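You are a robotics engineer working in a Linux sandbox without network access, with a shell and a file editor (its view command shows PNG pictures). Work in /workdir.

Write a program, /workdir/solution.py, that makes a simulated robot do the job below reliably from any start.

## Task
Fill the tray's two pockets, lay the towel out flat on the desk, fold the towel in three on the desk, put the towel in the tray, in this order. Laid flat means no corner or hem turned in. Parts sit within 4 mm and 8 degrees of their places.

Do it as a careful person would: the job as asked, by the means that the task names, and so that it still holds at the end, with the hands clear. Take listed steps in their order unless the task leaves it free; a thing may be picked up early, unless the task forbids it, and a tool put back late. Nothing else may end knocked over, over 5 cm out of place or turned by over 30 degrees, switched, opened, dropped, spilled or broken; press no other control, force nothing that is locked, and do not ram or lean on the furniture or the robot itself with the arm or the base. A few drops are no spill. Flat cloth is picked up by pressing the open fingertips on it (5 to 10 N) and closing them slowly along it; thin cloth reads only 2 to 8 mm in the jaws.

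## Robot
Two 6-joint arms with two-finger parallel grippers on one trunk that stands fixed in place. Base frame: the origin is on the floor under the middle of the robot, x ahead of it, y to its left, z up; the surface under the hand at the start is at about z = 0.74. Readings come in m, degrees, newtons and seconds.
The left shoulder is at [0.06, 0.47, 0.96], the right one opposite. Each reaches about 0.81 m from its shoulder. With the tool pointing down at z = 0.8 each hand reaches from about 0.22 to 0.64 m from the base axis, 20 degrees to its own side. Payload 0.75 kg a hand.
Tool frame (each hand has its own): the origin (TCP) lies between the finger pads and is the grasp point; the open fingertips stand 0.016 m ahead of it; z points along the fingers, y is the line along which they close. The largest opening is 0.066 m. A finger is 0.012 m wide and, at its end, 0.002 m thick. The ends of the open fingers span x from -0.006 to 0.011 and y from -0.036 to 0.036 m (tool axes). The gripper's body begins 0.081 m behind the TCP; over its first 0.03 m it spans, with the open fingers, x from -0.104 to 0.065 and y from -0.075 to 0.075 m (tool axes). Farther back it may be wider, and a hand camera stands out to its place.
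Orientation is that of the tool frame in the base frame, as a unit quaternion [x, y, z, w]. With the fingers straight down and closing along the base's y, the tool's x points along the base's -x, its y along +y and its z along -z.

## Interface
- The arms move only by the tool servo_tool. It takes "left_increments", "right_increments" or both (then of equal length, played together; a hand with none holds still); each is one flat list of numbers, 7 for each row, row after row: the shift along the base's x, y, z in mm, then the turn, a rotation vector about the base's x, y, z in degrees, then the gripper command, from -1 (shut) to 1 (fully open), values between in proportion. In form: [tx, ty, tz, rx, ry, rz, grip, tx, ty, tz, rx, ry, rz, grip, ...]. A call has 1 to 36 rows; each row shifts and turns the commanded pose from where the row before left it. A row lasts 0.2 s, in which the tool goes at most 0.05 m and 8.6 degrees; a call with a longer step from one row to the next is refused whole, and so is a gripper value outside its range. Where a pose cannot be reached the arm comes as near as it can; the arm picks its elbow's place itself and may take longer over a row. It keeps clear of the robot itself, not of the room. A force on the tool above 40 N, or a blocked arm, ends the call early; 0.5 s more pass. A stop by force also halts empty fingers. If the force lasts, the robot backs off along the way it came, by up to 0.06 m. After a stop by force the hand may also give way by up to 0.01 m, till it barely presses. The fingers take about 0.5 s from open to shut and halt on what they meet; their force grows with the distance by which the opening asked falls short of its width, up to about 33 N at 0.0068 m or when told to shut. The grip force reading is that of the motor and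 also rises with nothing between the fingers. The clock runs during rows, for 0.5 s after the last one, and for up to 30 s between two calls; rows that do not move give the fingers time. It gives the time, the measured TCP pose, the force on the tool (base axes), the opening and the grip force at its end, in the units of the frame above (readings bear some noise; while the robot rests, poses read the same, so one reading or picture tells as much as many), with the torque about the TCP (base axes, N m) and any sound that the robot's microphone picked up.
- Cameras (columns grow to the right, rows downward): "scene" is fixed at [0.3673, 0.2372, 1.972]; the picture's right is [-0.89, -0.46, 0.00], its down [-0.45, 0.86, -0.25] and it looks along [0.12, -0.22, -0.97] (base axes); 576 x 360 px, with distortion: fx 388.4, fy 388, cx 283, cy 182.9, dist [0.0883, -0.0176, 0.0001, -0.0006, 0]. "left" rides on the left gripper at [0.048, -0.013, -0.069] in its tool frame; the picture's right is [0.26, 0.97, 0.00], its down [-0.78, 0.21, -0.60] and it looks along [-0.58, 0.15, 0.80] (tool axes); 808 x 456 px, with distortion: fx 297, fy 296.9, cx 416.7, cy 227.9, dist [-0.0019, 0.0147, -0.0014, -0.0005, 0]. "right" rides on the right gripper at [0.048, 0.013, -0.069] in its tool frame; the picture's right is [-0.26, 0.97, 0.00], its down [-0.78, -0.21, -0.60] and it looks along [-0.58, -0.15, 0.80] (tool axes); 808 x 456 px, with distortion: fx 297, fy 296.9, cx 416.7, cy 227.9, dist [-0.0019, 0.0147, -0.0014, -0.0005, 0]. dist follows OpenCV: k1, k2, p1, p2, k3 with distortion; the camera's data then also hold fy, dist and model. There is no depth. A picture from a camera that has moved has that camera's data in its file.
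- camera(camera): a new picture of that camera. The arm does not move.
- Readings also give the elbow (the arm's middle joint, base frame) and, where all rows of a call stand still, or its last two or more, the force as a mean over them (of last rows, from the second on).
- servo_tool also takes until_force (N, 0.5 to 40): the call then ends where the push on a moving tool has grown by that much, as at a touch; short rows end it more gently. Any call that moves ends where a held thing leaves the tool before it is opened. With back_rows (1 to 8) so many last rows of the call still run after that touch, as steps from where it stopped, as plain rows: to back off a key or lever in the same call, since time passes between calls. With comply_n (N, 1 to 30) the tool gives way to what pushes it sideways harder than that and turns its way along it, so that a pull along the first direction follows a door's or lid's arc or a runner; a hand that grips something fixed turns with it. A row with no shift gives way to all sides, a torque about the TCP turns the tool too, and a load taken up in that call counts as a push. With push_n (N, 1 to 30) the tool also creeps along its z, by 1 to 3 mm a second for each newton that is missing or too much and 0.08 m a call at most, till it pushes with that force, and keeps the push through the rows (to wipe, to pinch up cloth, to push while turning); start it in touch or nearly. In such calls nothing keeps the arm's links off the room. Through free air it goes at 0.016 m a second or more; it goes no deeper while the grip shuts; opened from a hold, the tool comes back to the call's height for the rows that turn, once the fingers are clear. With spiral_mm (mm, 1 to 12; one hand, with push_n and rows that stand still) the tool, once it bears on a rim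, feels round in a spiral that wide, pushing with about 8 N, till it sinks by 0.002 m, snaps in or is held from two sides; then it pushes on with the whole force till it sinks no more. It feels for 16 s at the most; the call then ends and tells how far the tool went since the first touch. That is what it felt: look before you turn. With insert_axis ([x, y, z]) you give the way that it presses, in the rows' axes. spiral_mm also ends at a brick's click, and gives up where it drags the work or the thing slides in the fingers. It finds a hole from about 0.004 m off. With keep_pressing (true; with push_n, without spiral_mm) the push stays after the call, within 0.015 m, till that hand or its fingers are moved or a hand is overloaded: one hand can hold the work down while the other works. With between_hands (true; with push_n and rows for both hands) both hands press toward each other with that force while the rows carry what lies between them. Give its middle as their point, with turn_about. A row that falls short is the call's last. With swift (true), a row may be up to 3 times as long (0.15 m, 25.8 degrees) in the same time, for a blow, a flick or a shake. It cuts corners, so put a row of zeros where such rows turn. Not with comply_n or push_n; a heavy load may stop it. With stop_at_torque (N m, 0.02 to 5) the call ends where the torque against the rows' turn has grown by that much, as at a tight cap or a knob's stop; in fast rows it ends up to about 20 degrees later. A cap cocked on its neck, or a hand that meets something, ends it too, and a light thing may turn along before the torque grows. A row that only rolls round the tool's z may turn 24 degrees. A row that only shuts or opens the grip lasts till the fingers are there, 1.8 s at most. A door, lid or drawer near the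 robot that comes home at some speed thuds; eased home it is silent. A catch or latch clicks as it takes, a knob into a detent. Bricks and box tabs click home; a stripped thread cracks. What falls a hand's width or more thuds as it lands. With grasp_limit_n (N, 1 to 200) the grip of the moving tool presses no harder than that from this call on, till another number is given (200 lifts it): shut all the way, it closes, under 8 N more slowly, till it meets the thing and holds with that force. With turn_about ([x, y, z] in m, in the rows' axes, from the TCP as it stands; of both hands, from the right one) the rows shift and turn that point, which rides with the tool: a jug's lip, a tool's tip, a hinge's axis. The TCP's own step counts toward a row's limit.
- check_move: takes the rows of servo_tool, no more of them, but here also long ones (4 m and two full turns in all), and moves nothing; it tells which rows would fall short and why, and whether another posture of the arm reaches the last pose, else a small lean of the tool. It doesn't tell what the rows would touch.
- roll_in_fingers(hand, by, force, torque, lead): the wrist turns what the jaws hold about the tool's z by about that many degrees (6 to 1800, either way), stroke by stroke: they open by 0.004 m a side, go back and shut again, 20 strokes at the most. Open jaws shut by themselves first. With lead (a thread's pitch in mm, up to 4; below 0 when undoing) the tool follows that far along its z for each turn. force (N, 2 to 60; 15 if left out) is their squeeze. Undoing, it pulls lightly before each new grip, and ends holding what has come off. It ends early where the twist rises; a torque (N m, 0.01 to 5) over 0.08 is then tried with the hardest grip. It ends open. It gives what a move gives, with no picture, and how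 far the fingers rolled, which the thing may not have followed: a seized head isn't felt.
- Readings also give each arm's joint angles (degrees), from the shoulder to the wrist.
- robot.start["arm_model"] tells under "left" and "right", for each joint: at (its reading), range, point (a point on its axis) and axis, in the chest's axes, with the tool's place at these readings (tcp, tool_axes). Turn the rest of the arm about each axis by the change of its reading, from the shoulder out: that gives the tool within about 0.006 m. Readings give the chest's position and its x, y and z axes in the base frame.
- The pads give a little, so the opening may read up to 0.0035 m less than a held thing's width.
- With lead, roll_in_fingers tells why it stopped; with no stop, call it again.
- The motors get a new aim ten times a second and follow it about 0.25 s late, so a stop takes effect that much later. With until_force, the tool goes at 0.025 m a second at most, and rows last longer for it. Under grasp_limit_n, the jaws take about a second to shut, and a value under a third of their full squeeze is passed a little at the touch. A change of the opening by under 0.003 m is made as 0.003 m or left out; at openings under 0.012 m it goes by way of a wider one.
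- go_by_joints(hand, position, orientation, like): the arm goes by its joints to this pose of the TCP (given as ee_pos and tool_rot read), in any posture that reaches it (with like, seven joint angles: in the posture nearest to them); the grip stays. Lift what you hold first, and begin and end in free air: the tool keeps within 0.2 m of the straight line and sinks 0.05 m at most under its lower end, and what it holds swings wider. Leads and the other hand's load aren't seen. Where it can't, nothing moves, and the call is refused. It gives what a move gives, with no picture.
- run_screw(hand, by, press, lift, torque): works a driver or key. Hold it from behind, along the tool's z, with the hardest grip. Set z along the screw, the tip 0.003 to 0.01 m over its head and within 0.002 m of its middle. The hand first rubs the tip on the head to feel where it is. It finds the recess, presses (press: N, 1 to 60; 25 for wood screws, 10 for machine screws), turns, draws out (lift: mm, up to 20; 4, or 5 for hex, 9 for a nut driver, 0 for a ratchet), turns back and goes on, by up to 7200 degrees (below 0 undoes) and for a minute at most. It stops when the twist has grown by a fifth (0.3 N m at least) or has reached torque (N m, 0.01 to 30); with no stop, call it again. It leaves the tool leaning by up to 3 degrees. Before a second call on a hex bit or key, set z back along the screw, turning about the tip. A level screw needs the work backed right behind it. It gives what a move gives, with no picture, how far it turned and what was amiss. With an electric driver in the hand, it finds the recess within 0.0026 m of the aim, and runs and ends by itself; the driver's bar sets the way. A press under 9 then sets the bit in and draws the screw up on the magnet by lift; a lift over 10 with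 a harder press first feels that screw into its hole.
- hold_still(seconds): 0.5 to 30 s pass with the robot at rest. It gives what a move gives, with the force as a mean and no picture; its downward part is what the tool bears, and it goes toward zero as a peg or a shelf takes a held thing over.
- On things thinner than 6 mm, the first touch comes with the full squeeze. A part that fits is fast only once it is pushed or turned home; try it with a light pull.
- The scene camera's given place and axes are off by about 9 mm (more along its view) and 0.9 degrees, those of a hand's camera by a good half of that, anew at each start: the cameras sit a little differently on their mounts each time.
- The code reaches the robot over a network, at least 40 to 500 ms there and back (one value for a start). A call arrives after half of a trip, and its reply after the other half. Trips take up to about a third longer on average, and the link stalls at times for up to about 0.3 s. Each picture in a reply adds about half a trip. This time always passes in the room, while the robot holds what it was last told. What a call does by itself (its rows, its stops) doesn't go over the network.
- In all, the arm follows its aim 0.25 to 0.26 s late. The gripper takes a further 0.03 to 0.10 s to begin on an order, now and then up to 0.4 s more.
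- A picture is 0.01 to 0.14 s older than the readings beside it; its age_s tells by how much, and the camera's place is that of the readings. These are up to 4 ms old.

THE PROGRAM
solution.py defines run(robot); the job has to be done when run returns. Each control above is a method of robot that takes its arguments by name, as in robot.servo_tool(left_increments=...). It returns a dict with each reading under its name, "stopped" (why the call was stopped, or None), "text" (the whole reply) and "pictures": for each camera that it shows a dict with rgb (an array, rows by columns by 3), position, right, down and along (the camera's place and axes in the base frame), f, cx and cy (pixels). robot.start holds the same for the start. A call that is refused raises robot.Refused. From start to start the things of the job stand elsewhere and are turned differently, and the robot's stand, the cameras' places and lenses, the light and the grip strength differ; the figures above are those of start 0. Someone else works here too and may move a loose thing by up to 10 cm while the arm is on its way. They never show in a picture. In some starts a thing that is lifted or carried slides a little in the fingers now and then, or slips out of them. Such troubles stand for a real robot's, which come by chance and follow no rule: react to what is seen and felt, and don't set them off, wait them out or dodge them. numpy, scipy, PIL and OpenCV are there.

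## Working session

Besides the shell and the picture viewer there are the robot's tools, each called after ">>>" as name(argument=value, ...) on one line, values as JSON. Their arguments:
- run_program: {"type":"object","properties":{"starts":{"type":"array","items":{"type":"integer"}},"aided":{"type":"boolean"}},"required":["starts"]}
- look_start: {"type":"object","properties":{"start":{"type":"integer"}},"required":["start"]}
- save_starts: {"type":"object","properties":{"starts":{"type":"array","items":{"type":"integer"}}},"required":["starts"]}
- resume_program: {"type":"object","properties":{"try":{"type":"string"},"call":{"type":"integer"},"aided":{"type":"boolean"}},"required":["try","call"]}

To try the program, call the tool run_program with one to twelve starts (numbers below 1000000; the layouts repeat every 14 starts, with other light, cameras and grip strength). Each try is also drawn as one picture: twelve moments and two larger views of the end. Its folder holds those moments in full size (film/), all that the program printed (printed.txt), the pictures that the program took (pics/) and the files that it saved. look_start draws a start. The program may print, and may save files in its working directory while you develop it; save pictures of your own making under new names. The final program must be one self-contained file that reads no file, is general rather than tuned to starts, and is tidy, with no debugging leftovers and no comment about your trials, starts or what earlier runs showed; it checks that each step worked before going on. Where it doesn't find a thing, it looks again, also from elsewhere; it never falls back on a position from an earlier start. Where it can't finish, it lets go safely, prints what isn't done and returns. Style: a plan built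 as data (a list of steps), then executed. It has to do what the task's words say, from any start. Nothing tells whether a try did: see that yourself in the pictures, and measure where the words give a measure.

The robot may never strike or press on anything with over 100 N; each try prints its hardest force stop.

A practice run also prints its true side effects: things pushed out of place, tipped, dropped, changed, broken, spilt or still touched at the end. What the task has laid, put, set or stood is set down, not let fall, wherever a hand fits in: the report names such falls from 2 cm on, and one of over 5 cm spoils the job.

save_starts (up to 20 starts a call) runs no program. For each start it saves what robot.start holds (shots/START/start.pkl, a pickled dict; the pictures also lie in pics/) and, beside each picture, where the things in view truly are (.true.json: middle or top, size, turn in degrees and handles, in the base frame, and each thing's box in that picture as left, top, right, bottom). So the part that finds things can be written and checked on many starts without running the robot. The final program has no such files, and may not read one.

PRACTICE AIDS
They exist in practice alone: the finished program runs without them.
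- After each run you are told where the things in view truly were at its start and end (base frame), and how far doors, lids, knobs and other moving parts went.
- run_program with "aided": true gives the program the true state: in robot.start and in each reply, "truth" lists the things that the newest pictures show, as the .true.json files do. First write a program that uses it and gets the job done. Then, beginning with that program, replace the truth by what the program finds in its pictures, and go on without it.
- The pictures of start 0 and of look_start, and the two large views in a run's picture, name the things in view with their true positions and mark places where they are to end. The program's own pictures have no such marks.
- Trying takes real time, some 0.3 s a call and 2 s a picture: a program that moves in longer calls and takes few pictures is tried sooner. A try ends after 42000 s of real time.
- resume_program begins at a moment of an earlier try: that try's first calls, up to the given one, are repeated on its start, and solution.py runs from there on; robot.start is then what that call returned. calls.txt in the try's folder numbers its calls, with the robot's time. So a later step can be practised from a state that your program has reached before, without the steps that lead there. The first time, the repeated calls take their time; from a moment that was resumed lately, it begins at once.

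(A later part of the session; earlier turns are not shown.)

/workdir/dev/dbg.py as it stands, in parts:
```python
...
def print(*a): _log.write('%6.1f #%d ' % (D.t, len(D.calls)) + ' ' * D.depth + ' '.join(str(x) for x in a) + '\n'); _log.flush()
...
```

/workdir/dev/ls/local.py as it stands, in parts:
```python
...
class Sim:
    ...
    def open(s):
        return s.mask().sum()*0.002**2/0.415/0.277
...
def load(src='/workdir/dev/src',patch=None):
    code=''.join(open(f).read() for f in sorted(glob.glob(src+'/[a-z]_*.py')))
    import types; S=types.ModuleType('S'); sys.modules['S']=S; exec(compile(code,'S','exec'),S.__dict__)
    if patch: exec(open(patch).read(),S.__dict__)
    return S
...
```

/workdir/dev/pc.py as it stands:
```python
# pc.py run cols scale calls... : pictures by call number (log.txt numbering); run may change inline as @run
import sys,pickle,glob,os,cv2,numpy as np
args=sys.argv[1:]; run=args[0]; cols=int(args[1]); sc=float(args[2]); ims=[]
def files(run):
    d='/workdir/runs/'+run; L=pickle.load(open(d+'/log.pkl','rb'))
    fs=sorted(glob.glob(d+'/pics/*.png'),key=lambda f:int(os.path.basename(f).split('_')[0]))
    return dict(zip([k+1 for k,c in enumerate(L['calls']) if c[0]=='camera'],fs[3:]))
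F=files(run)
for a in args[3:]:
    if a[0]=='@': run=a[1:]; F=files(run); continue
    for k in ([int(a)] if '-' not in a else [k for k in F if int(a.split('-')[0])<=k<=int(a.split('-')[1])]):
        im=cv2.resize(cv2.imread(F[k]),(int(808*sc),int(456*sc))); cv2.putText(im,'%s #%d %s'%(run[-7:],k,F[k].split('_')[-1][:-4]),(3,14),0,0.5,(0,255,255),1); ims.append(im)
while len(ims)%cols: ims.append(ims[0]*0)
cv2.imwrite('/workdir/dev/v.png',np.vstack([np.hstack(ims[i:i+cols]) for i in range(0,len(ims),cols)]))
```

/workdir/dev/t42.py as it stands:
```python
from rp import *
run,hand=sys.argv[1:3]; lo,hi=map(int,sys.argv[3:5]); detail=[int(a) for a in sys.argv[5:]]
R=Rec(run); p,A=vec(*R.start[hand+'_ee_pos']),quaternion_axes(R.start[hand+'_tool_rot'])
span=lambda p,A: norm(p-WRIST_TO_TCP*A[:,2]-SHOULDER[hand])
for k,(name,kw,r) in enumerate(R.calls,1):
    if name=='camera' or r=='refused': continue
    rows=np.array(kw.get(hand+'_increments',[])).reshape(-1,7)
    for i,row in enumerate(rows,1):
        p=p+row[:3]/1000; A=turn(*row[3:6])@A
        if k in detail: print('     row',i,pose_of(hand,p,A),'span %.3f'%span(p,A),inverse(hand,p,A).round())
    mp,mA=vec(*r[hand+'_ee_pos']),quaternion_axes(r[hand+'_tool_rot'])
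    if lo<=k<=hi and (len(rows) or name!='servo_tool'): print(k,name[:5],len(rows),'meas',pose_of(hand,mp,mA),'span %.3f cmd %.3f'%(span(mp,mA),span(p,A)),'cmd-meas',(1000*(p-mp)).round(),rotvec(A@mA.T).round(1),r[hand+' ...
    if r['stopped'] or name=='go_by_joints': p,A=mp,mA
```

```bash
cd /workdir/dev; python3 t42.py 019_start98 left 186 222 205; sed -n '/#194/,/#218/p' ../runs/019_start98/log.txt | cut -c1-220
```

```text
189 servo 7 meas [   0.304   -0.11     1.272 -136.634   26.     -67.048] span 0.577 cmd 0.581 cmd-meas [-53. -37.  24.] [-9.7  1.1 -3. ] [66.5, 20.8, 0.0, 46.6, 3.4, 40.8, -71.1] None
190 servo 20 meas [   0.667    0.257    0.805 -135.961   21.496  -13.108] span 0.561 cmd 0.534 cmd-meas [-39. -49.   6.] [-7.7  0.7  0.2] [17.5, 54.1, 0.0, 55.8, 8.3, 45.8, -123.1] None
191 servo 1 meas [   0.677    0.244    0.793 -136.223   22.22   -10.993] span 0.574 cmd 0.550 cmd-meas [-40. -53.   6.] [-7.5  1.   0.4] [19.2, 58.7, 0.0, 48.8, 4.1, 47.8, -119.2] None
192 servo 4 meas [   0.636    0.26     0.858 -136.049   21.599  -10.332] span 0.539 cmd 0.510 cmd-meas [-44. -50.  17.] [-7.9  0.3  0.6] [19.2, 43.3, 0.0, 65.5, 3.4, 47.4, -118.6] None
193 servo 3 meas [   0.632    0.259    0.901 -135.896   21.702  -11.139] span 0.542 cmd 0.516 cmd-meas [-42. -50.  23.] [-7.8 -0.4  0.7] [19.2, 39.6, 0.0, 64.0, 4.1, 52.3, -118.5] None
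195 servo 15 meas [  0.451   0.351   1.068 -90.407   0.046  -9.817] span 0.503 cmd 0.459 cmd-meas [-49. -49.   4.] [-6.3 -3.8  4.4] [12.3, 7.9, 0.0, 79.1, 9.5, 90.9, -77.9] None
200 servo 26 meas [ 0.418 -0.018  0.837 74.983  0.82  -9.933] span 0.581 cmd 0.618 cmd-meas [-47. -55.  -1.] [5.4 1.6 3.5] [51.9, 55.1, 0.0, 44.3, 5.8, 72.3, 125.4] None
202 servo 8 meas [ 0.432  0.012  0.763 75.277 -2.985 -4.763] span 0.584 cmd 0.616 cmd-meas [-46. -52.  -4.] [6.1 1.1 3.6] [49.1, 63.4, 0.0, 42.0, 5.7, 73.0, 122.8] None
203 servo 2 meas [ 0.432  0.012  0.762 75.277 -2.825 -4.784] span 0.584 cmd 0.616 cmd-meas [-46. -52.  -7.] [6.  1.2 3.6] [49.1, 63.4, 0.0, 42.0, 5.6, 72.8, 122.8] None
204 servo 12 meas [ 0.432  0.014  0.788 75.186 -3.621 -3.946] span 0.587 cmd 0.618 cmd-meas [-43. -59.  24.] [ 4.1 -0.5  3.8] [48.9, 61.8, 0.0, 40.1, 5.4, 77.6, 122.9] None
     row 1 [ 0.38  -0.048  0.829 72.11  -1.672 -0.699] span 0.614 [ 58.  67.  22.   2.  91. 130.]
     row 2 [ 0.379 -0.049  0.837 66.134 -0.706 -1.497] span 0.611 [ 58.  66.  22.   1.  91. 124.]
     row 3 [ 0.377 -0.05   0.846 60.159  0.252 -2.338] span 0.608 [ 58.  65.  22.   1.  90. 118.]
     row 4 [ 0.376 -0.051  0.855 54.182  1.197 -3.222] span 0.605 [ 59.  64.  22.   1.  90. 113.]
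     row 5 [ 0.375 -0.052  0.863 48.199  2.136 -4.137] span 0.602 [ 59.  63.  24.   0.  89. 107.]
     row 6 [ 0.374 -0.053  0.872 42.212  3.058 -5.087] span 0.600 [ 59.  60.  28.  -0.  86. 101.]
     row 7 [ 0.373 -0.054  0.881 36.222  3.949 -6.075] span 0.597 [59. 58. 31. -0. 84. 95.]
     row 8 [ 0.372 -0.055  0.889 30.226  4.806 -7.099] span 0.594 [59. 55. 34. -1. 83. 90.]
     row 9 [ 0.37  -0.056  0.898 24.225  5.626 -8.156] span 0.592 [60. 53. 36. -1. 81. 84.]
     row 10 [ 0.369 -0.057  0.907 18.217  6.404 -9.24 ] span 0.590 [60. 52. 38. -1. 79. 78.]
     row 11 [  0.368  -0.058   0.915  12.199   7.143 -10.345] span 0.587 [60. 50. 40. -1. 78. 72.]
     row 12 [  0.367  -0.059   0.924   6.171   7.839 -11.465] span 0.585 [60. 48. 41. -1. 77. 67.]
     row 13 [  0.366  -0.06    0.933   0.13    8.492 -12.598] span 0.583 [60. 47. 43. -1. 76. 61.]
     row 14 [  0.365  -0.061   0.941  -5.922   9.098 -13.736] span 0.582 [60. 45. 44. -1. 74. 55.]
     row 15 [  0.364  -0.061   0.95  -11.989   9.658 -14.876] span 0.580 [61. 44. 45. -1. 73. 49.]
     row 16 [  0.363  -0.062   0.959 -18.069  10.17  -16.013] span 0.579 [61. 43. 46. -1. 73. 43.]
     row 17 [  0.362  -0.063   0.967 -24.154  10.606 -17.164] span 0.578 [61. 42. 46. -1. 72. 37.]
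     row 18 [  0.36   -0.064   0.976 -30.252  10.991 -18.305] span 0.577 [61. 41. 47. -1. 71. 31.]
     row 19 [  0.359  -0.065   0.985 -36.365  11.327 -19.431] span 0.576 [61. 40. 47. -0. 71. 25.]
     row 20 [  0.359  -0.067   0.995 -42.5    11.814 -20.8  ] span 0.576 [61. 39. 47. -0. 70. 19.]
     row 21 [  0.358  -0.069   1.006 -48.651  12.235 -22.123] span 0.577 [61. 38. 47.  0. 70. 12.]
     row 22 [  0.357  -0.07    1.015 -54.806  12.426 -23.166] span 0.577 [61. 37. 47.  0. 70.  6.]
     row 23 [  0.356  -0.071   1.023 -60.974  12.571 -24.168] span 0.577 [61. 37. 46.  1. 70.  0.]
     row 24 [  0.354  -0.072   1.032 -67.153  12.688 -25.141] span 0.578 [61. 36. 46.  1. 70. -6.]
     row 25 [  0.353  -0.072   1.041 -73.342  12.78  -26.078] span 0.579 [ 61.  36.  45.   1.  70. -12.]
     row 26 [  0.352  -0.073   1.049 -79.541  12.844 -26.972] span 0.580 [ 61.  35.  45.   2.  70. -18.]
     row 27 [  0.351  -0.074   1.058 -85.747  12.888 -27.82 ] span 0.582 [ 61.  35.  44.   2.  71. -25.]
     row 28 [  0.35   -0.075   1.067 -91.959  12.916 -28.619] span 0.584 [ 61.  35.  42.   2.  71. -31.]
     row 29 [  0.348  -0.076   1.075 -98.176  12.935 -29.368] span 0.586 [ 61.  35.  41.   3.  72. -37.]
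     row 30 [   0.347   -0.077    1.084 -104.396   12.949  -30.067] span 0.588 [ 61.  35.  39.   3.  73. -43.]
     row 31 [   0.346   -0.078    1.093 -110.617   12.965  -30.716] span 0.590 [ 61.  35.  37.   3.  74. -49.]
     row 32 [   0.345   -0.079    1.101 -116.836   12.989  -31.315] span 0.593 [ 62.  36.  35.   3.  76. -55.]
     row 33 [   0.343   -0.08     1.11  -123.053   13.026  -31.865] span 0.596 [ 62.  37.  32.   4.  77. -61.]
     row 34 [   0.342   -0.081    1.119 -129.265   13.083  -32.367] span 0.599 [ 62.  38.  28.   4.  79. -67.]
     row 35 [   0.341   -0.082    1.127 -135.471   13.165  -32.825] span 0.603 [ 62.  40.  23.   4.  82. -73.]
     row 36 [   0.33    -0.09     1.159 -135.214   15.5    -39.291] span 0.599 [ 63.  35.  29.   4.  75. -72.]
205 servo 36 meas [   0.385   -0.044    1.145 -137.021   16.853  -30.109] span 0.606 cmd 0.599 cmd-meas [-55. -47.  14.] [-9.5  2.  -0.2] [56.9, 43.6, 0.0, 11.1, 2.2, 90.8, -79.4] None
209 servo 14 meas [   0.385   -0.045    1.145 -137.089   16.798  -30.653] span 0.606 cmd 0.584 cmd-meas [-135. -112.  143.] [-46.   -7.8  -4.1] [57.0, 43.7, 0.0, 10.9, 2.5, 90.5, -79.4] None
211 servo 2 meas [   0.381   -0.042    1.163 -137.048   17.982  -32.648] span 0.604 cmd 0.584 cmd-meas [-131. -116.  125.] [-43.9  -6.8  -4.5] [57.0, 45.6, 0.0, 3.8, 2.5, 93.5, -79.1] None
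212 go_by 0 meas [  0.346   0.009   1.147 -61.468   7.998 -18.562] span 0.604 cmd 0.584 cmd-meas [ -96. -166.  142.] [-30.6 -70.5 -50.8] [57.0, 45.1, 0.0, 2.1, 3.6, 112.9, -2.5] None
214 servo 15 meas [  0.544   0.314   1.088 -88.437  -6.663 -18.899] span 0.604 cmd 0.493 cmd-meas [-97.  27. -38.] [ 7.5 -6.  -1.4] [10.2, 51.9, 0.0, 1.9, 25.0, 126.8, -63.3] stopped in row 15 (left hand): the arm was blocked; the commanded pose is now the measured one
215 go_by 0 meas [  0.471   0.336   1.071 -19.132  -2.795  -2.785] span 0.537 cmd 0.604 cmd-meas [ 73. -22.  17.] [-19.8  -9.7 -67.8] [16.4, 16.1, 0.0, 66.5, 3.6, 99.3, -2.3] None
216 servo 2 meas [  0.47    0.336   1.071 -19.132  -2.795  -2.785] span 0.537 cmd 0.537 cmd-meas [ 0. -0.  0.] [0. 0. 0.] [16.4, 16.1, 0.0, 66.6, 3.5, 99.2, -2.3] None
218 servo 12 meas [  0.444   0.34    1.058 -89.918  -1.696 -12.913] span 0.495 cmd 0.492 cmd-meas [ 1.  1. -2.] [ 1.3 -1.5 -0.4] [12.4, 7.7, 0.0, 81.7, 12.9, 89.5, -77.6] None
 416.2 #194 > take_corner 
 420.1 #198  outline ['left', 'right', 'scene'] area 0.44 c [0.547 0.141] L [380. 411.] W [ 74. 108.] stray 41 guess 2 flat False corners (384,77 a114 b18) (429,-22 a84 b7) (697,293 a99 b7) (747,238 a94 b5)
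 420.1 #198      TOWEL open 0.45 top 0.783 [[0.385, 0.059, 0.764], [0.423, -0.022, 0.743], [0.744, 0.237, 0.746], [0.691, 0.161, 0.752]]
 431.5 #201  outline ['left', 'right', 'scene', 'left'] area 0.44 c [0.546 0.142] L [384. 410.] W [ 76. 104.] stray 49 guess 2 flat False corners (380,73 a129 b7) (428,-20 a83 b7) (695,293 a100 b6) (747,238 a94 b4)
 431.5 #201      TOWEL open 0.45 top 0.783 [[0.385, 0.059, 0.764], [0.423, -0.022, 0.743], [0.744, 0.237, 0.746], [0.691, 0.161, 0.752]]
 436.2 #203  pressed left [ 0.434  0.011  0.752 74.73  -0.527 -1.929] deeper 4.0 miss [ 2.9 -0.6  7.5] F [-3.7, 3.8, 7.5]
 440.9 #204  shut True left w 4.6 span 0.462
 449.0 #205  UNLOCK
 449.0 #205  REFUSED it found no way there; nothing moved
 449.0 #206 Could not take a corner of the towel: it found no way there; nothing moved.
 449.0 #206 > free_hands 
 450.4 #207  > lay_aside  left
 455.8 #209   SHORT n: row 1 (row 1: joint 3 at its end (1 is at the shoulder); short by 0.031 m and 6.0 degrees) | right_ee_pos: [0.2577, -0.4745, 1.08] | right_tool_rot: [0.005, 0.993, 0.012, -0.114] | ri
 455.8 #209   UNLOCK
 455.8 #209   REFUSED it found no way there; nothing moved
 457.9 #211  UNLOCK
 461.2 #213 > take_corner 
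 465.6 #214  STOPPED stopped in row 15 (left hand): the arm was blocked; the commanded pose is now the measured one
 465.6 #214  UNLOCK
 467.9 #215 Could not take a corner of the towel: stopped in row 15 (left hand): the arm was blocked; the commanded pose is now the measured one.
 467.9 #215 > free_hands 
 470.6 #217 > take_corner 
 473.9 #221  outline ['left', 'right', 'scene'] area 0.19 c [ 0.394 -0.074] L [131. 149.] W [ 97. 202.] stray 22 guess 2 flat False corners (385,53 a80 b3) (309,-134 a77 b2) (469,-48 a149 b5) (457,-145 a95 b9)
 473.9 #221      TOWEL open 0.2 top 0.809 [[0.381, 0.057, 0.746], [0.403, 0.006, 0.772], [0.402, 0.015, 0.743], [0.301, -0.117, 0.754]]
 482.2 #224  outline ['left', 'right', 'scene', 'left'] area 0.27 c [ 0.395 -0.108] L [155.  61.] W [190. 281.] stray 53 guess 2 flat False corners (384,53 a87 b2) (349,-226 a103 b12) (479,-70 a127 b3) (406,-245 a87 b10)
 482.2 #224      TOWEL open 0.2 top 0.809 [[0.381, 0.057, 0.746], [0.403, 0.006, 0.772], [0.402, 0.015, 0.743], [0.301, -0.117, 0.754]]
 486.7 #226  pressed left [  0.392   0.024   0.752 -77.705   0.      0.   ] deeper 4.0 miss [-1.9  3.6  4.4] F [-3.8, 7.7, 11.2]
 494.4 #229  shut False left w 30.5 span 0.456
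 497.1 #233  outline ['left', 'right', 'scene'] area 0.19 c [ 0.394 -0.072] L [133. 142.] W [ 99. 201.] stray 14 guess 2 flat False corners (366,49 a98 b1) (317,-146 a41 b37) (463,-42 a145 b4) (458,-141 a83 b16)
 497.1 #233      TOWEL open 0.2 top 0.807 [[0.361, 0.051, 0.743], [0.397, 0.011, 0.775], [0.388, 0.017, 0.743], [0.3, -0.118, 0.759]]
 503.9 #236  outline ['left', 'right', 'scene', 'left'] area 0.19 c [ 0.395 -0.073] L [142. 148.] W [ 92. 193.] stray 23 guess 1 flat False corners (366,49 a99 b1) (310,-136 a66 b6) (468,-50 a147 b2) (458,-141 a83 b15)
 503.9 #236      TOWEL open 0.2 top 0.807 [[0.361, 0.051, 0.743], [0.397, 0.011, 0.775], [0.388, 0.017, 0.743], [0.3, -0.118, 0.759]]
 507.5 #237  pressed left [  0.382   0.012   0.756 -66.633   0.      0.   ] deeper 0.0 miss [1.4 2.2 5. ] F [-3.8, 7.5, 13.0]
 511.4 #238  shut True left w 5.7 span 0.452
 518.1 #240  < silhouette  left = arr L 0.248 w 3.2 hand [ 0.312 -0.12   1.281] corners-hand [[0.032, 0.013, -0.016], [0.009, -0.1, -0.09], [-0.016, -0.018, -0.005], [0.069, -0.034, -0.259]] [0.0s]
 518.1 #240 Could not take a corner of the towel: the towel hangs too short for that.
 518.1 #240 > free_hands 
 519.8 #241  > lay_aside  left
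 537.0 #248 > take_corner 
 540.9 #252  outline ['left', 'right', 'scene'] area 0.30 c [0.598 0.17 ] L [103.  40.] W [335. 279.] stray 42 guess 3 flat False corners (636,286 a156 b1) (473,60 a45 b46) (738,265 a49 b26) (499,30 a55 b24)
 540.9 #252      TOWEL open 0.28 top 0.789 [[0.737, 0.256, 0.743], [0.601, 0.094, 0.779], [0.653, 0.132, 0.757], [0.484, 0.027, 0.747]]
 551.3 #255  outline ['left', 'right', 'scene', 'left'] area 0.35 c [0.604 0.186] L [74. 54.] W [370. 329.] stray 58 guess 3 flat False corners (669,335 a125 b2) (466,76 a72 b25) (737,305 a109 b1) (491,28 a59 b23)
 551.3 #255      TOWEL open 0.28 top 0.789 [[0.737, 0.256, 0.743], [0.601, 0.094, 0.779], [0.653, 0.132, 0.757], [0.484, 0.027, 0.747]]
 556.0 #257  pressed left [ 0.498  0.06   0.752 68.442 -2.939 -7.44 ] deeper 3.5 miss [4.1 0.6 6.9] F [-10.6, 9.0, 8.7]
 565.3 #258  shut True left w 7.6 span 0.520
 575.1 #261  < silhouette  left = arr L 0.458 w 3.5 hand [ 0.308 -0.115  1.276] corners-hand [[-0.019, -0.096, -0.335], [-0.018, -0.034, -0.459], [-0.018, -0.021, -0.249], [0.026, 0.005, 0.001]] [0.0s]
 575.1 #261 > take_tail 
 582.8 #265  outline ['right', 'scene'] area 0.44 c [0.583 0.149] L [418. 428.] W [104.  45.] stray 96 guess 2 flat False corners (404,26 a49 b39) (417,-17 a44 b37) (688,333 a86 b2) (751,250 a98 b4)
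 582.8 #265      TOWEL open 0.31 top 0.946 [[0.651, 0.05, 0.748], [0.409, -0.019, 0.748], [0.516, 0.162, 0.76], [0.642, 0.231, 0.943]]
 586.4 #267  outline ['right', 'scene', 'right'] area 0.60 c [0.634 0.2  ] L [37. 35.] W [623. 614.] stray 122 guess 2 flat False corners (829,456 a53 b24) (404,14 a30 b81) (854,428 a51 b33) (419,-18 a51 b27)
 586.4 #267      TOWEL open 0.31 top 0.946 [[0.651, 0.05, 0.748], [0.409, -0.019, 0.748], [0.516, 0.162, 0.76], [0.642, 0.231, 0.944]]
 592.5 #270  pressed right [ 0.436  0.025  0.753 61.288  4.804  8.77 ] deeper 3.8 miss [0.9 1.1 9.1] F [-7.2, -11.3, 11.2]
 600.8 #271  shut True right w 4.3 span 0.308
 600.8 #271 > take_neighbour 
 607.3 #273  held at {'left': ([0.307, 0.111, 1.159], 0.003), 'right': ([0.311, -0.221, 1.163], 0.0041)} TOWEL open 0.24 top 1.184 [[0.35, -0.152, 0.914], [0.298, -0.263, 1.154], [0.263, -0.074, 1.019], [0.303, 0.145, 1.
 618.7 #279  outline ['right', 'scene'] area 0.61 c [ 0.61  -0.079] L [211. 316.] W [419. 240.] stray 74 guess 4 flat False corners (583,58 a171 b2) (441,-135 a87 b7) (767,161 a35 b41) (732,-256 a81 b4)
 618.7 #279      TOWEL open 0.52 top 0.813 [[0.431, -0.13, 0.745], [0.662, -0.279, 0.743], [0.488, -0.024, 0.743], [0.663, 0.144, 0.798]]
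 618.7 #279 Could not take a neighbouring corner: the towel offers no hold where one is needed.
 618.7 #279 > free_hands 
 627.1 #284 > take_corner 
 629.8 #288  outline ['left', 'right', 'scene'] area 0.57 c [ 0.6   -0.078] L [ 67. 265.] W [428. 325.] stray 30 guess 3 flat False corners (643,118 a156 b4) (444,-139 a93 b6) (703,149 a40 b36) (669,-278 a68 b16)
 629.8 #288      TOWEL open 0.55 top 0.78 [[0.431, -0.131, 0.745], [0.662, -0.279, 0.743], [0.488, -0.024, 0.743], [0.69, 0.152, 0.746]]
 635.1 #289  > take_body  left  [ 0.664 -0.28 ]
 635.1 #289 Could not take a corner of the towel: the fingers get no hold of the towel.
 635.1 #289 > free_hands 
 638.2 #291 > take_corner 
 641.0 #295  outline ['left', 'right', 'scene'] area 0.57 c [ 0.599 -0.078] L [ 22. 272.] W [415. 385.] stray 34 guess 4 flat False corners (697,152 a42 b32) (439,-134 a91 b6) (710,133 a46 b24) (669,-280 a72 b15)
 641.0 #295      TOWEL open 0.55 top 0.78 [[0.431, -0.131, 0.745], [0.662, -0.279, 0.743], [0.488, -0.024, 0.743], [0.69, 0.152, 0.746]]
 645.6 #296  > take_body  left  [ 0.667 -0.28 ]
 645.6 #296 Could not take a corner of the towel: the fingers get no hold of the towel.
 645.6 #296 > free_hands 
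 648.9 #298 > take_corner 
 651.4 #302  outline ['left', 'right', 'scene'] area 0.58 c [ 0.599 -0.078] L [ 25. 271.] W [416. 382.] stray 33 guess 2 flat False corners (692,151 a43 b30) (439,-134 a92 b5) (709,134 a45 b28) (667,-280 a76 b12)
 651.4 #302      TOWEL open 0.55 top 0.78 [[0.431, -0.131, 0.745], [0.662, -0.279, 0.743], [0.488, -0.024, 0.743], [0.69, 0.152, 0.746]]
 656.0 #303  > take_body  left  [ 0.667 -0.28 ]
 656.0 #303 Could not take a corner of the towel: the fingers get no hold of the towel.
 656.0 #303 > free_hands 
 659.3 #305 > take_corner 
 661.8 #309  outline ['left', 'right', 'scene'] area 0.58 c [ 0.599 -0.078] L [ 23. 270.] W [416. 383.] stray 34 guess 3 flat False corners (694,152 a42 b31) (439,-134 a92 b6) (709,134 a46 b25) (667,-280 a77 b10)
 661.8 #309      TOWEL open 0.55 top 0.78 [[0.431, -0.131, 0.745], [0.662, -0.279, 0.743], [0.488, -0.024, 0.743], [0.69, 0.152, 0.746]]
 666.4 #310  > take_body  left  [0.7   0.067]
 666.4 #310 Could not take a corner of the towel: the fingers get no hold of the towel.
 666.4 #310 > free_hands 
 669.4 #312 > take_corner 
 671.9 #316  outline ['left', 'right', 'scene'] area 0.57 c [ 0.599 -0.078] L [ 25. 271.] W [415. 382.] stray 33 guess 4 flat False corners (693,151 a43 b30) (439,-134 a92 b5) (710,133 a44 b29) (667,-279 a75 b12)
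 671.9 #316      TOWEL open 0.55 top 0.78 [[0.431, -0.131, 0.745], [0.662, -0.279, 0.743], [0.488, -0.024, 0.743], [0.69, 0.152, 0.746]]
 676.5 #317  > take_body  left  [ 0.665 -0.28 ]
 676.5 #317 Could not take a corner of the towel: the fingers get no hold of the towel.
 676.5 #317 > free_hands 
 679.8 #319 > take_corner 
 682.2 #323  outline ['left', 'right', 'scene'] area 0.58 c [ 0.599 -0.078] L [ 25. 271.] W [415. 382.] stray 33 guess 3 flat False corners (693,152 a42 b31) (439,-134 a92 b5) (710,133 a44 b29) (667,-280 a75 b14)
 682.2 #323      TOWEL open 0.55 top 0.78 [[0.431, -0.131, 0.745], [0.662, -0.279, 0.743], [0.488, -0.024, 0.743], [0.69, 0.152, 0.746]]
 686.8 #324  > take_body  left  [ 0.665 -0.28 ]
 686.8 #324 Could not take a corner of the towel: the fingers get no hold of the towel.
 686.8 #324 > free_hands 
 690.0 #326 > take_corner 
 692.5 #330  outline ['left', 'right', 'scene'] area 0.58 c [ 0.599 -0.078] L [ 24. 269.] W [415. 385.] stray 35 guess 3 flat False corners (695,152 a42 b33) (439,-135 a92 b6) (710,133 a45 b28) (666,-280 a75 b13)
 692.5 #330      TOWEL open 0.55 top 0.78 [[0.431, -0.131, 0.745], [0.662, -0.279, 0.743], [0.488, -0.024, 0.743], [0.69, 0.152, 0.746]]
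 697.2 #331  > take_body  left  [ 0.666 -0.28 ]
 697.2 #331 Could not take a corner of the towel: the fingers get no hold of the towel.
 697.2 #331 > free_hands 
 700.5 #333 > take_corner 
 703.0 #337  outline ['left', 'right', 'scene'] area 0.58 c [ 0.599 -0.079] L [ 24. 270.] W [416. 383.] stray 34 guess 3 flat False corners (694,152 a43 b31) (439,-134 a92 b5) (709,134 a43 b32) (667,-280 a76 b12)
 703.0 #337      TOWEL open 0.55 top 0.78 [[0.431, -0.131, 0.745], [0.662, -0.279, 0.743], [0.488, -0.024, 0.743], [0.69, 0.152, 0.746]]
 707.6 #338  > take_body  left  [ 0.49  -0.178]
 707.6 #338 Could not take a corner of the towel: the fingers get no hold of the towel.
 707.6 #338 > free_hands 
 710.5 #340 > take_corner 
 713.0 #344  outline ['left', 'right', 'scene'] area 0.58 c [ 0.599 -0.078] L [ 23. 271.] W [416. 383.] stray 33 guess 2 flat False corners (694,151 a43 b30) (439,-134 a92 b5) (709,134 a45 b28) (667,-280 a75 b12)
 713.0 #344      TOWEL open 0.55 top 0.78 [[0.431, -0.131, 0.745], [0.662, -0.279, 0.743], [0.488, -0.024, 0.743], [0.69, 0.152, 0.746]]
 717.7 #345  > take_body  left  [ 0.665 -0.28 ]
 717.7 #345 Could not take a corner of the towel: the fingers get no hold of the towel.
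 717.7 #345 > free_hands 
 721.0 #347 > take_corner 
 723.5 #351  outline ['left', 'right', 'scene'] area 0.58 c [ 0.599 -0.078] L [ 23. 271.] W [416. 383.] stray 33 guess 3 flat False corners (694,151 a42 b31) (439,-134 a92 b6) (709,134 a45 b26) (667,-280 a75 b12)
 723.5 #351      TOWEL open 0.55 top 0.78 [[0.431, -0.131, 0.745], [0.662, -0.279, 0.743], [0.488, -0.024, 0.743], [0.69, 0.152, 0.746]]
 728.0 #352  > take_body  left  [ 0.667 -0.28 ]
 728.0 #352 Could not take a corner of the towel: the fingers get no hold of the towel.
 728.0 #352 > free_hands 
 731.5 #354 > take_corner 
 734.0 #358  outline ['left', 'right', 'scene'] area 0.58 c [ 0.599 -0.078] L [ 23. 271.] W [415. 384.] stray 35 guess 3 flat False corners (695,152 a42 b32) (439,-134 a92 b5) (710,133 a45 b27) (667,-279 a73 b14)
 734.0 #358      TOWEL open 0.55 top 0.78 [[0.431, -0.131, 0.745], [0.662, -0.279, 0.743], [0.488, -0.024, 0.743], [0.69, 0.152, 0.746]]
 738.6 #359  > take_body  left  [ 0.665 -0.28 ]
 738.6 #359 Could not take a corner of the towel: the fingers get no hold of the towel.
 738.6 #359 > free_hands 
 742.0 #361 > take_corner 
 744.5 #365  outline ['left', 'right', 'scene'] area 0.58 c [ 0.599 -0.078] L [ 24. 270.] W [415. 383.] stray 34 guess 3 flat False corners (695,152 a42 b31) (439,-134 a92 b5) (710,133 a45 b27) (667,-280 a76 b12)
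 744.5 #365      TOWEL open 0.55 top 0.78 [[0.431, -0.131, 0.745], [0.662, -0.279, 0.743], [0.488, -0.024, 0.743], [0.69, 0.152, 0.746]]
 749.1 #366  > take_body  left  [ 0.68 -0.11]
 749.1 #366 Could not take a corner of the towel: the fingers get no hold of the towel.
 749.1 #366 > free_hands 
 750.8 #367 Traceback (most recent call last):
  File "solution.py", line 2021, in run
    step.action(rig, *step.arguments)
    ~~~~~~~~~~~^^^^^^^^^^^^^^^^^^^^^^
  File "solution.py", line 2076, in g
    try: r = f(*a, **k)
             ~^^^^^^^^^
  File "solution.py", line 1718, in take_corner
    take_body(rig, 'left', outline, rig.model.random.choice(outline.rim))
    ~~~~~~~~~^^^^^^^^^^^^^^^^^^^^^^^^^^^^^^^^^^^^^^^^^^^^^^^^^^^^^^^^^^^^
  File "solution.py", line 2076, in g
    try: r = f(*a, **k)
             ~^^^^^^^^^
  File "solution.py", line 1680, in take_body
    raise Trouble('the fingers get no hold of the towel')
<run_path>.Trouble: the fingers get no hold of the towel

During handling of the above exception, another exception occurred:

Traceback (most recent call last):
  File "solution.py", line 2154, in run
    try: _run(Recorder(robot))
         ~~~~^^^^^^^^^^^^^^^^^
  File "solution.py", line 2025, in run
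    free_hands(rig)
    ~~~~~~~~~~^^^^^
  File "solution.py", line 2076, in g
    try: r = f(*a, **k)
             ~^^^^^^^^^
  File "solution.py", line 2010, in free_hands
    rig.go({hand: [Leg(jaw=OPEN), moved(arm.pose, z=max(TRAVEL_Z - arm.pose[2], 0))]}, step=0.02)
    ~~~~~~^^^^^^^^^^^^^^^^^^^^^^^^^^^^^^^^^^^^^^^^^^^^^^^^^^^^^^^^^^^^^^^^^^^^^^^^^^^^^^^^^^^^^^^
  File "solution.py", line 987, in go
    self.play({hand: path[first:first + CALL_ROWS] for hand, path in paths.items()}, touching)
    ~~~~~~~~~^^^^^^^^^^^^^^^^^^^^^^^^^^^^^^^^^^^^^^^^^^^^^^^^^^^^^^^^^^^^^^^^^^^^^^^^^^^^^^^^^
  File "solution.py", line 993, in play
    reading = self.robot.servo_tool(**rows)
  File "solution.py", line 2055, in servo_tool
    def servo_tool(s, **kw): return s.call('servo_tool', kw)
                                    ~~~~~~^^^^^^^^^^^^^^^^^^
  File "solution.py", line 2044, in call
    if D.t > D.limit: raise RuntimeError('time limit')
                      ^^^^^^^^^^^^^^^^^^^^^^^^^^^^^^^^
RuntimeError: time limit
```

```bash
cd /workdir; for s in 87 89; do sed -n '/> check_folds/,/Could not lay the towel into/p' runs/019_start$s/log.txt | grep -vE "refit|TRUE \(\[|^ \[" | cut -c1-250 | head -16; done; for s in 81 83 84 85 88 93 94; do grep -E "lies_in_tray|hanging_off" runs/019_start$s/log.txt | cut -c1-120;  grep -B2 lies_in_tray runs/019_start$s/log.txt | head -1 | cut -c1-130; done; python3 - <<'E'
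import pickle
for s in (81,83,84,85,87,88,89,93,94):
    L=pickle.load(open(f'runs/019_start{s}/log.pkl','rb')); print(s,[(v['call'],v['name']) for v in L['views'] if 'stow' in v['stack']])
E
```

```text
 439.1 #231 > check_folds 
 441.5 #235  outline ['left', 'right', 'scene'] area 0.38 c [0.327 0.006] L [145. 148.] W [278. 269.] stray 11 guess 2 flat False corners (258,145 a86 b9) (247,-124 a88 b11) (403,144 a90 b4) (395,-134 a92 b4)
 441.5 #235      TOWEL open 0.37 top 0.766 [[0.383, 0.132, 0.749], [0.377, -0.138, 0.752], [0.249, -0.13, 0.762], [0.261, 0.142, 0.766]]
 441.5 #235 > stow 
 454.5 #240  outline ['left', 'right', 'scene', 'right'] area 0.38 c [0.327 0.007] L [143. 148.] W [279. 270.] stray 7 guess 2 flat False corners (257,144 a86 b9) (249,-126 a89 b6) (401,146 a90 b4) (397,-134 a90 b3)
 454.5 #240      TOWEL open 0.37 top 0.766 [[0.383, 0.132, 0.749], [0.377, -0.138, 0.752], [0.249, -0.13, 0.762], [0.261, 0.142, 0.766]]
 461.8 #245  pressed right [ 0.329 -0.115  0.756 -1.511  0.158  5.998] deeper 8.7 miss [2.5 0.2 3.8] F [-3.1, -3.0, 12.1]
 464.9 #246  shut True right w 9.2 span 0.344
 467.8 #248   < silhouette  right = arr L 0.284 w 9.2 hand [ 0.336 -0.142  1.094] corners-hand [[0.046, 0.041, -0.242], [0.032, -0.031, -0.004], [-0.082, 0.005, 0.01], [-0.045, 0.028, -0.256]] [0.0s]
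 467.8 #248  < hanging_offsets  = [-0.015  0.002]  [0.0s]
 488.7 #255   outline ['right', 'right'] area 0.37 c [ 0.483 -0.32 ] L [275. 298.] W [126. 130.] stray 22 guess 8 flat False corners (347,-250 a96 b3) (335,-379 a90 b5) (622,-246 a84 b5) (633,-372 a88 b12)
 488.7 #255       TOWEL open 0.37 top 0.773 [[0.354, -0.275, 0.754], [0.611, -0.268, 0.754], [0.608, -0.399, 0.752], [0.334, -0.383, 0.762]]
 488.7 #255  < lies_in_tray  = False rim [-0.109 -0.064] [0.191 0.088] TRUE [[-0.111, -0.048], [0.163, -0.064], [0.175, 0.084], [-0.097, 0.082]] [0.6s]
 488.7 #255 Could not lay the towel into the tray: the towel does not lie neatly within the tray.
 491.6 #257 > check_folds 
 495.0 #261  outline ['right', 'right'] area 0.37 c [ 0.483 -0.321] L [275. 296.] W [128. 130.] stray 44 guess 25 flat False corners (347,-250 a94 b4) (335,-379 a90 b5) (622,-245 a84 b4) (631,-372 a104 b5)
 616.8 #328 > check_folds 
 619.0 #332  outline ['left', 'right', 'scene'] area 0.36 c [ 0.351 -0.004] L [133. 137.] W [276. 272.] stray 8 guess 3 flat False corners (289,135 a91 b8) (280,-137 a90 b10) (422,133 a91 b4) (417,-143 a90 b5)
 619.0 #332      TOWEL open 0.34 top 0.778 [[0.4, -0.14, 0.761], [0.405, 0.13, 0.753], [0.286, 0.132, 0.778], [0.276, -0.144, 0.758]]
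 619.0 #332 > stow 
 632.0 #337  outline ['left', 'right', 'scene', 'right'] area 0.35 c [ 0.351 -0.002] L [133. 137.] W [275. 274.] stray 8 guess 3 flat False corners (288,134 a91 b8) (281,-139 a93 b2) (422,133 a91 b4) (418,-142 a90 b3)
 632.0 #337      TOWEL open 0.34 top 0.778 [[0.4, -0.14, 0.761], [0.405, 0.13, 0.753], [0.286, 0.132, 0.778], [0.276, -0.144, 0.758]]
 638.0 #341  pressed right [ 0.353 -0.123  0.755 -0.966  0.101  5.999] deeper 9.2 miss [-1.1 -2.6  2.4] F [-4.0, -5.3, 12.0]
 641.0 #342  shut True right w 10.9 span 0.354
 643.7 #344   < silhouette  right = arr L 0.258 w 10.9 hand [ 0.335 -0.143  1.093] corners-hand [[0.039, -0.021, 0.016], [0.021, -0.022, -0.254], [-0.092, 0.009, -0.239], [-0.055, -0.044, 0.008]] [0.0s]
 643.7 #344  < hanging_offsets  = [-0.005 -0.026]  [0.0s]
 663.6 #351   outline ['right', 'right'] area 0.38 c [ 0.502 -0.329] L [272. 274.] W [155. 147.] stray 27 guess 28 flat False corners (365,-254 a94 b3) (361,-401 a89 b4) (636,-248 a84 b5) (635,-403 a133 b0)
 663.6 #351       TOWEL open 0.37 top 0.771 [[0.633, -0.278, 0.759], [0.36, -0.271, 0.757], [0.351, -0.409, 0.751], [0.628, -0.405, 0.759]]
 663.6 #351  < lies_in_tray  = False rim [-0.093 -0.1  ] [0.195 0.083] TRUE [[-0.094, -0.074], [0.183, -0.07], [0.189, 0.069], [-0.084, 0.078]] [0.7s]
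 663.6 #351 Could not lay the towel into the tray: the towel does not lie neatly within the tray.
 666.4 #353 > check_folds 
 669.6 #357  outline ['right', 'right'] area 0.39 c [ 0.504 -0.331] L [270. 262.] W [195. 147.] stray 33 guess 42 flat False corners (366,-253 a93 b4) (359,-400 a90 b2) (636,-247 a83 b5) (617,-441 a68 b8)
 374.8 #189  < hanging_offsets  = [-0.013 -0.028]  [0.1s]
 396.3 #196  < lies_in_tray  = True rim [-0.098 -0.068] [0.193 0.094] TRUE [[-0.085, -0.068], [0.185, -0.063], [0.18, 0.
 396.3 #196   outline ['right', 'right'] area 0.38 c [ 0.496 -0.321] L [283. 268.] W [146. 148.] stray 12 guess 8 flat False corne
 453.2 #225  < hanging_offsets  = [-0.023  0.006]  [0.0s]
 473.6 #232  < lies_in_tray  = True rim [-0.13  -0.056] [0.165 0.093] TRUE [[0.149, -0.056], [0.163, 0.084], [-0.104, 0.
 473.6 #232   outline ['right', 'right'] area 0.34 c [ 0.514 -0.361] L [268. 279.] W [143. 126.] stray 12 guess 4 flat False corne
 551.0 #291  < hanging_offsets  = [-0.005 -0.041]  [0.0s]
 572.6 #298  < lies_in_tray  = True rim [-0.118 -0.081] [0.168 0.077] TRUE [[-0.113, -0.079], [0.162, -0.071], [0.161, 0
 572.6 #298   outline ['right', 'right'] area 0.37 c [ 0.523 -0.385] L [272. 266.] W [140. 139.] stray 10 guess 4 flat False corne
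 439.0 #246  < hanging_offsets  = [-0.004 -0.033]  [0.0s]
 458.7 #253  < lies_in_tray  = True rim [-0.102 -0.087] [0.194 0.087] TRUE [[0.176, -0.073], [0.184, 0.069], [-0.084, 0.
 458.7 #253   outline ['right', 'right'] area 0.38 c [ 0.485 -0.334] L [272. 279.] W [146. 144.] stray 17 guess 13 flat False corn
 416.5 #235  < hanging_offsets  = [-0.004 -0.037]  [0.0s]
 435.7 #242  < lies_in_tray  = True rim [-0.097 -0.092] [0.197 0.091] TRUE [[-0.079, -0.091], [0.191, -0.054], [0.174, 0
 435.7 #242   outline ['right', 'right'] area 0.39 c [ 0.494 -0.342] L [274. 274.] W [149. 157.] stray 10 guess 8 flat False corne
 406.9 #209  < hanging_offsets  = [-0.01  -0.014]  [0.0s]
 432.2 #216  < lies_in_tray  = True rim [-0.091 -0.072] [0.195 0.085] TRUE [[-0.092, -0.065], [0.182, -0.066], [0.191, 0
 432.2 #216   outline ['right', 'right'] area 0.36 c [ 0.492 -0.325] L [270. 276.] W [152. 144.] stray 9 guess 7 flat False corner
 661.2 #354  < hanging_offsets  = [-0.007  0.005]  [0.0s]
 681.7 #361  < lies_in_tray  = True rim [-0.114 -0.072] [0.186 0.09 ] TRUE [[0.161, -0.072], [0.181, 0.069], [-0.088, 0.
 681.7 #361   outline ['right', 'right'] area 0.35 c [ 0.479 -0.323] L [270. 276.] W [142. 129.] stray 11 guess 5 flat False corne
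81 [(180, 'right'), (182, 'right'), (189, 'left'), (194, 'right'), (196, 'right')]
83 [(215, 'right'), (217, 'right'), (225, 'left'), (230, 'right'), (232, 'right')]
84 [(282, 'right'), (284, 'right'), (291, 'left'), (296, 'right'), (298, 'right')]
85 [(236, 'right'), (238, 'right'), (246, 'left'), (251, 'right'), (253, 'right')]
87 [(238, 'right'), (240, 'right'), (248, 'left'), (253, 'right'), (255, 'right')]
88 [(226, 'right'), (228, 'right'), (235, 'left'), (240, 'right'), (242, 'right')]
89 [(335, 'right'), (337, 'right'), (344, 'left'), (349, 'right'), (351, 'right')]
93 [(200, 'right'), (202, 'right'), (209, 'left'), (214, 'right'), (216, 'right')]
94 [(344, 'right'), (346, 'right'), (354, 'left'), (359, 'right'), (361, 'right')]
```

```bash
cd /workdir; python3 dev/pc.py 019_start87 3 0.66 253 255 @019_start89 349 351 @019_start83 230 @019_start85 251 @019_start94 359 @019_start88 240 @019_start81 194
```

```text
(no output)
```

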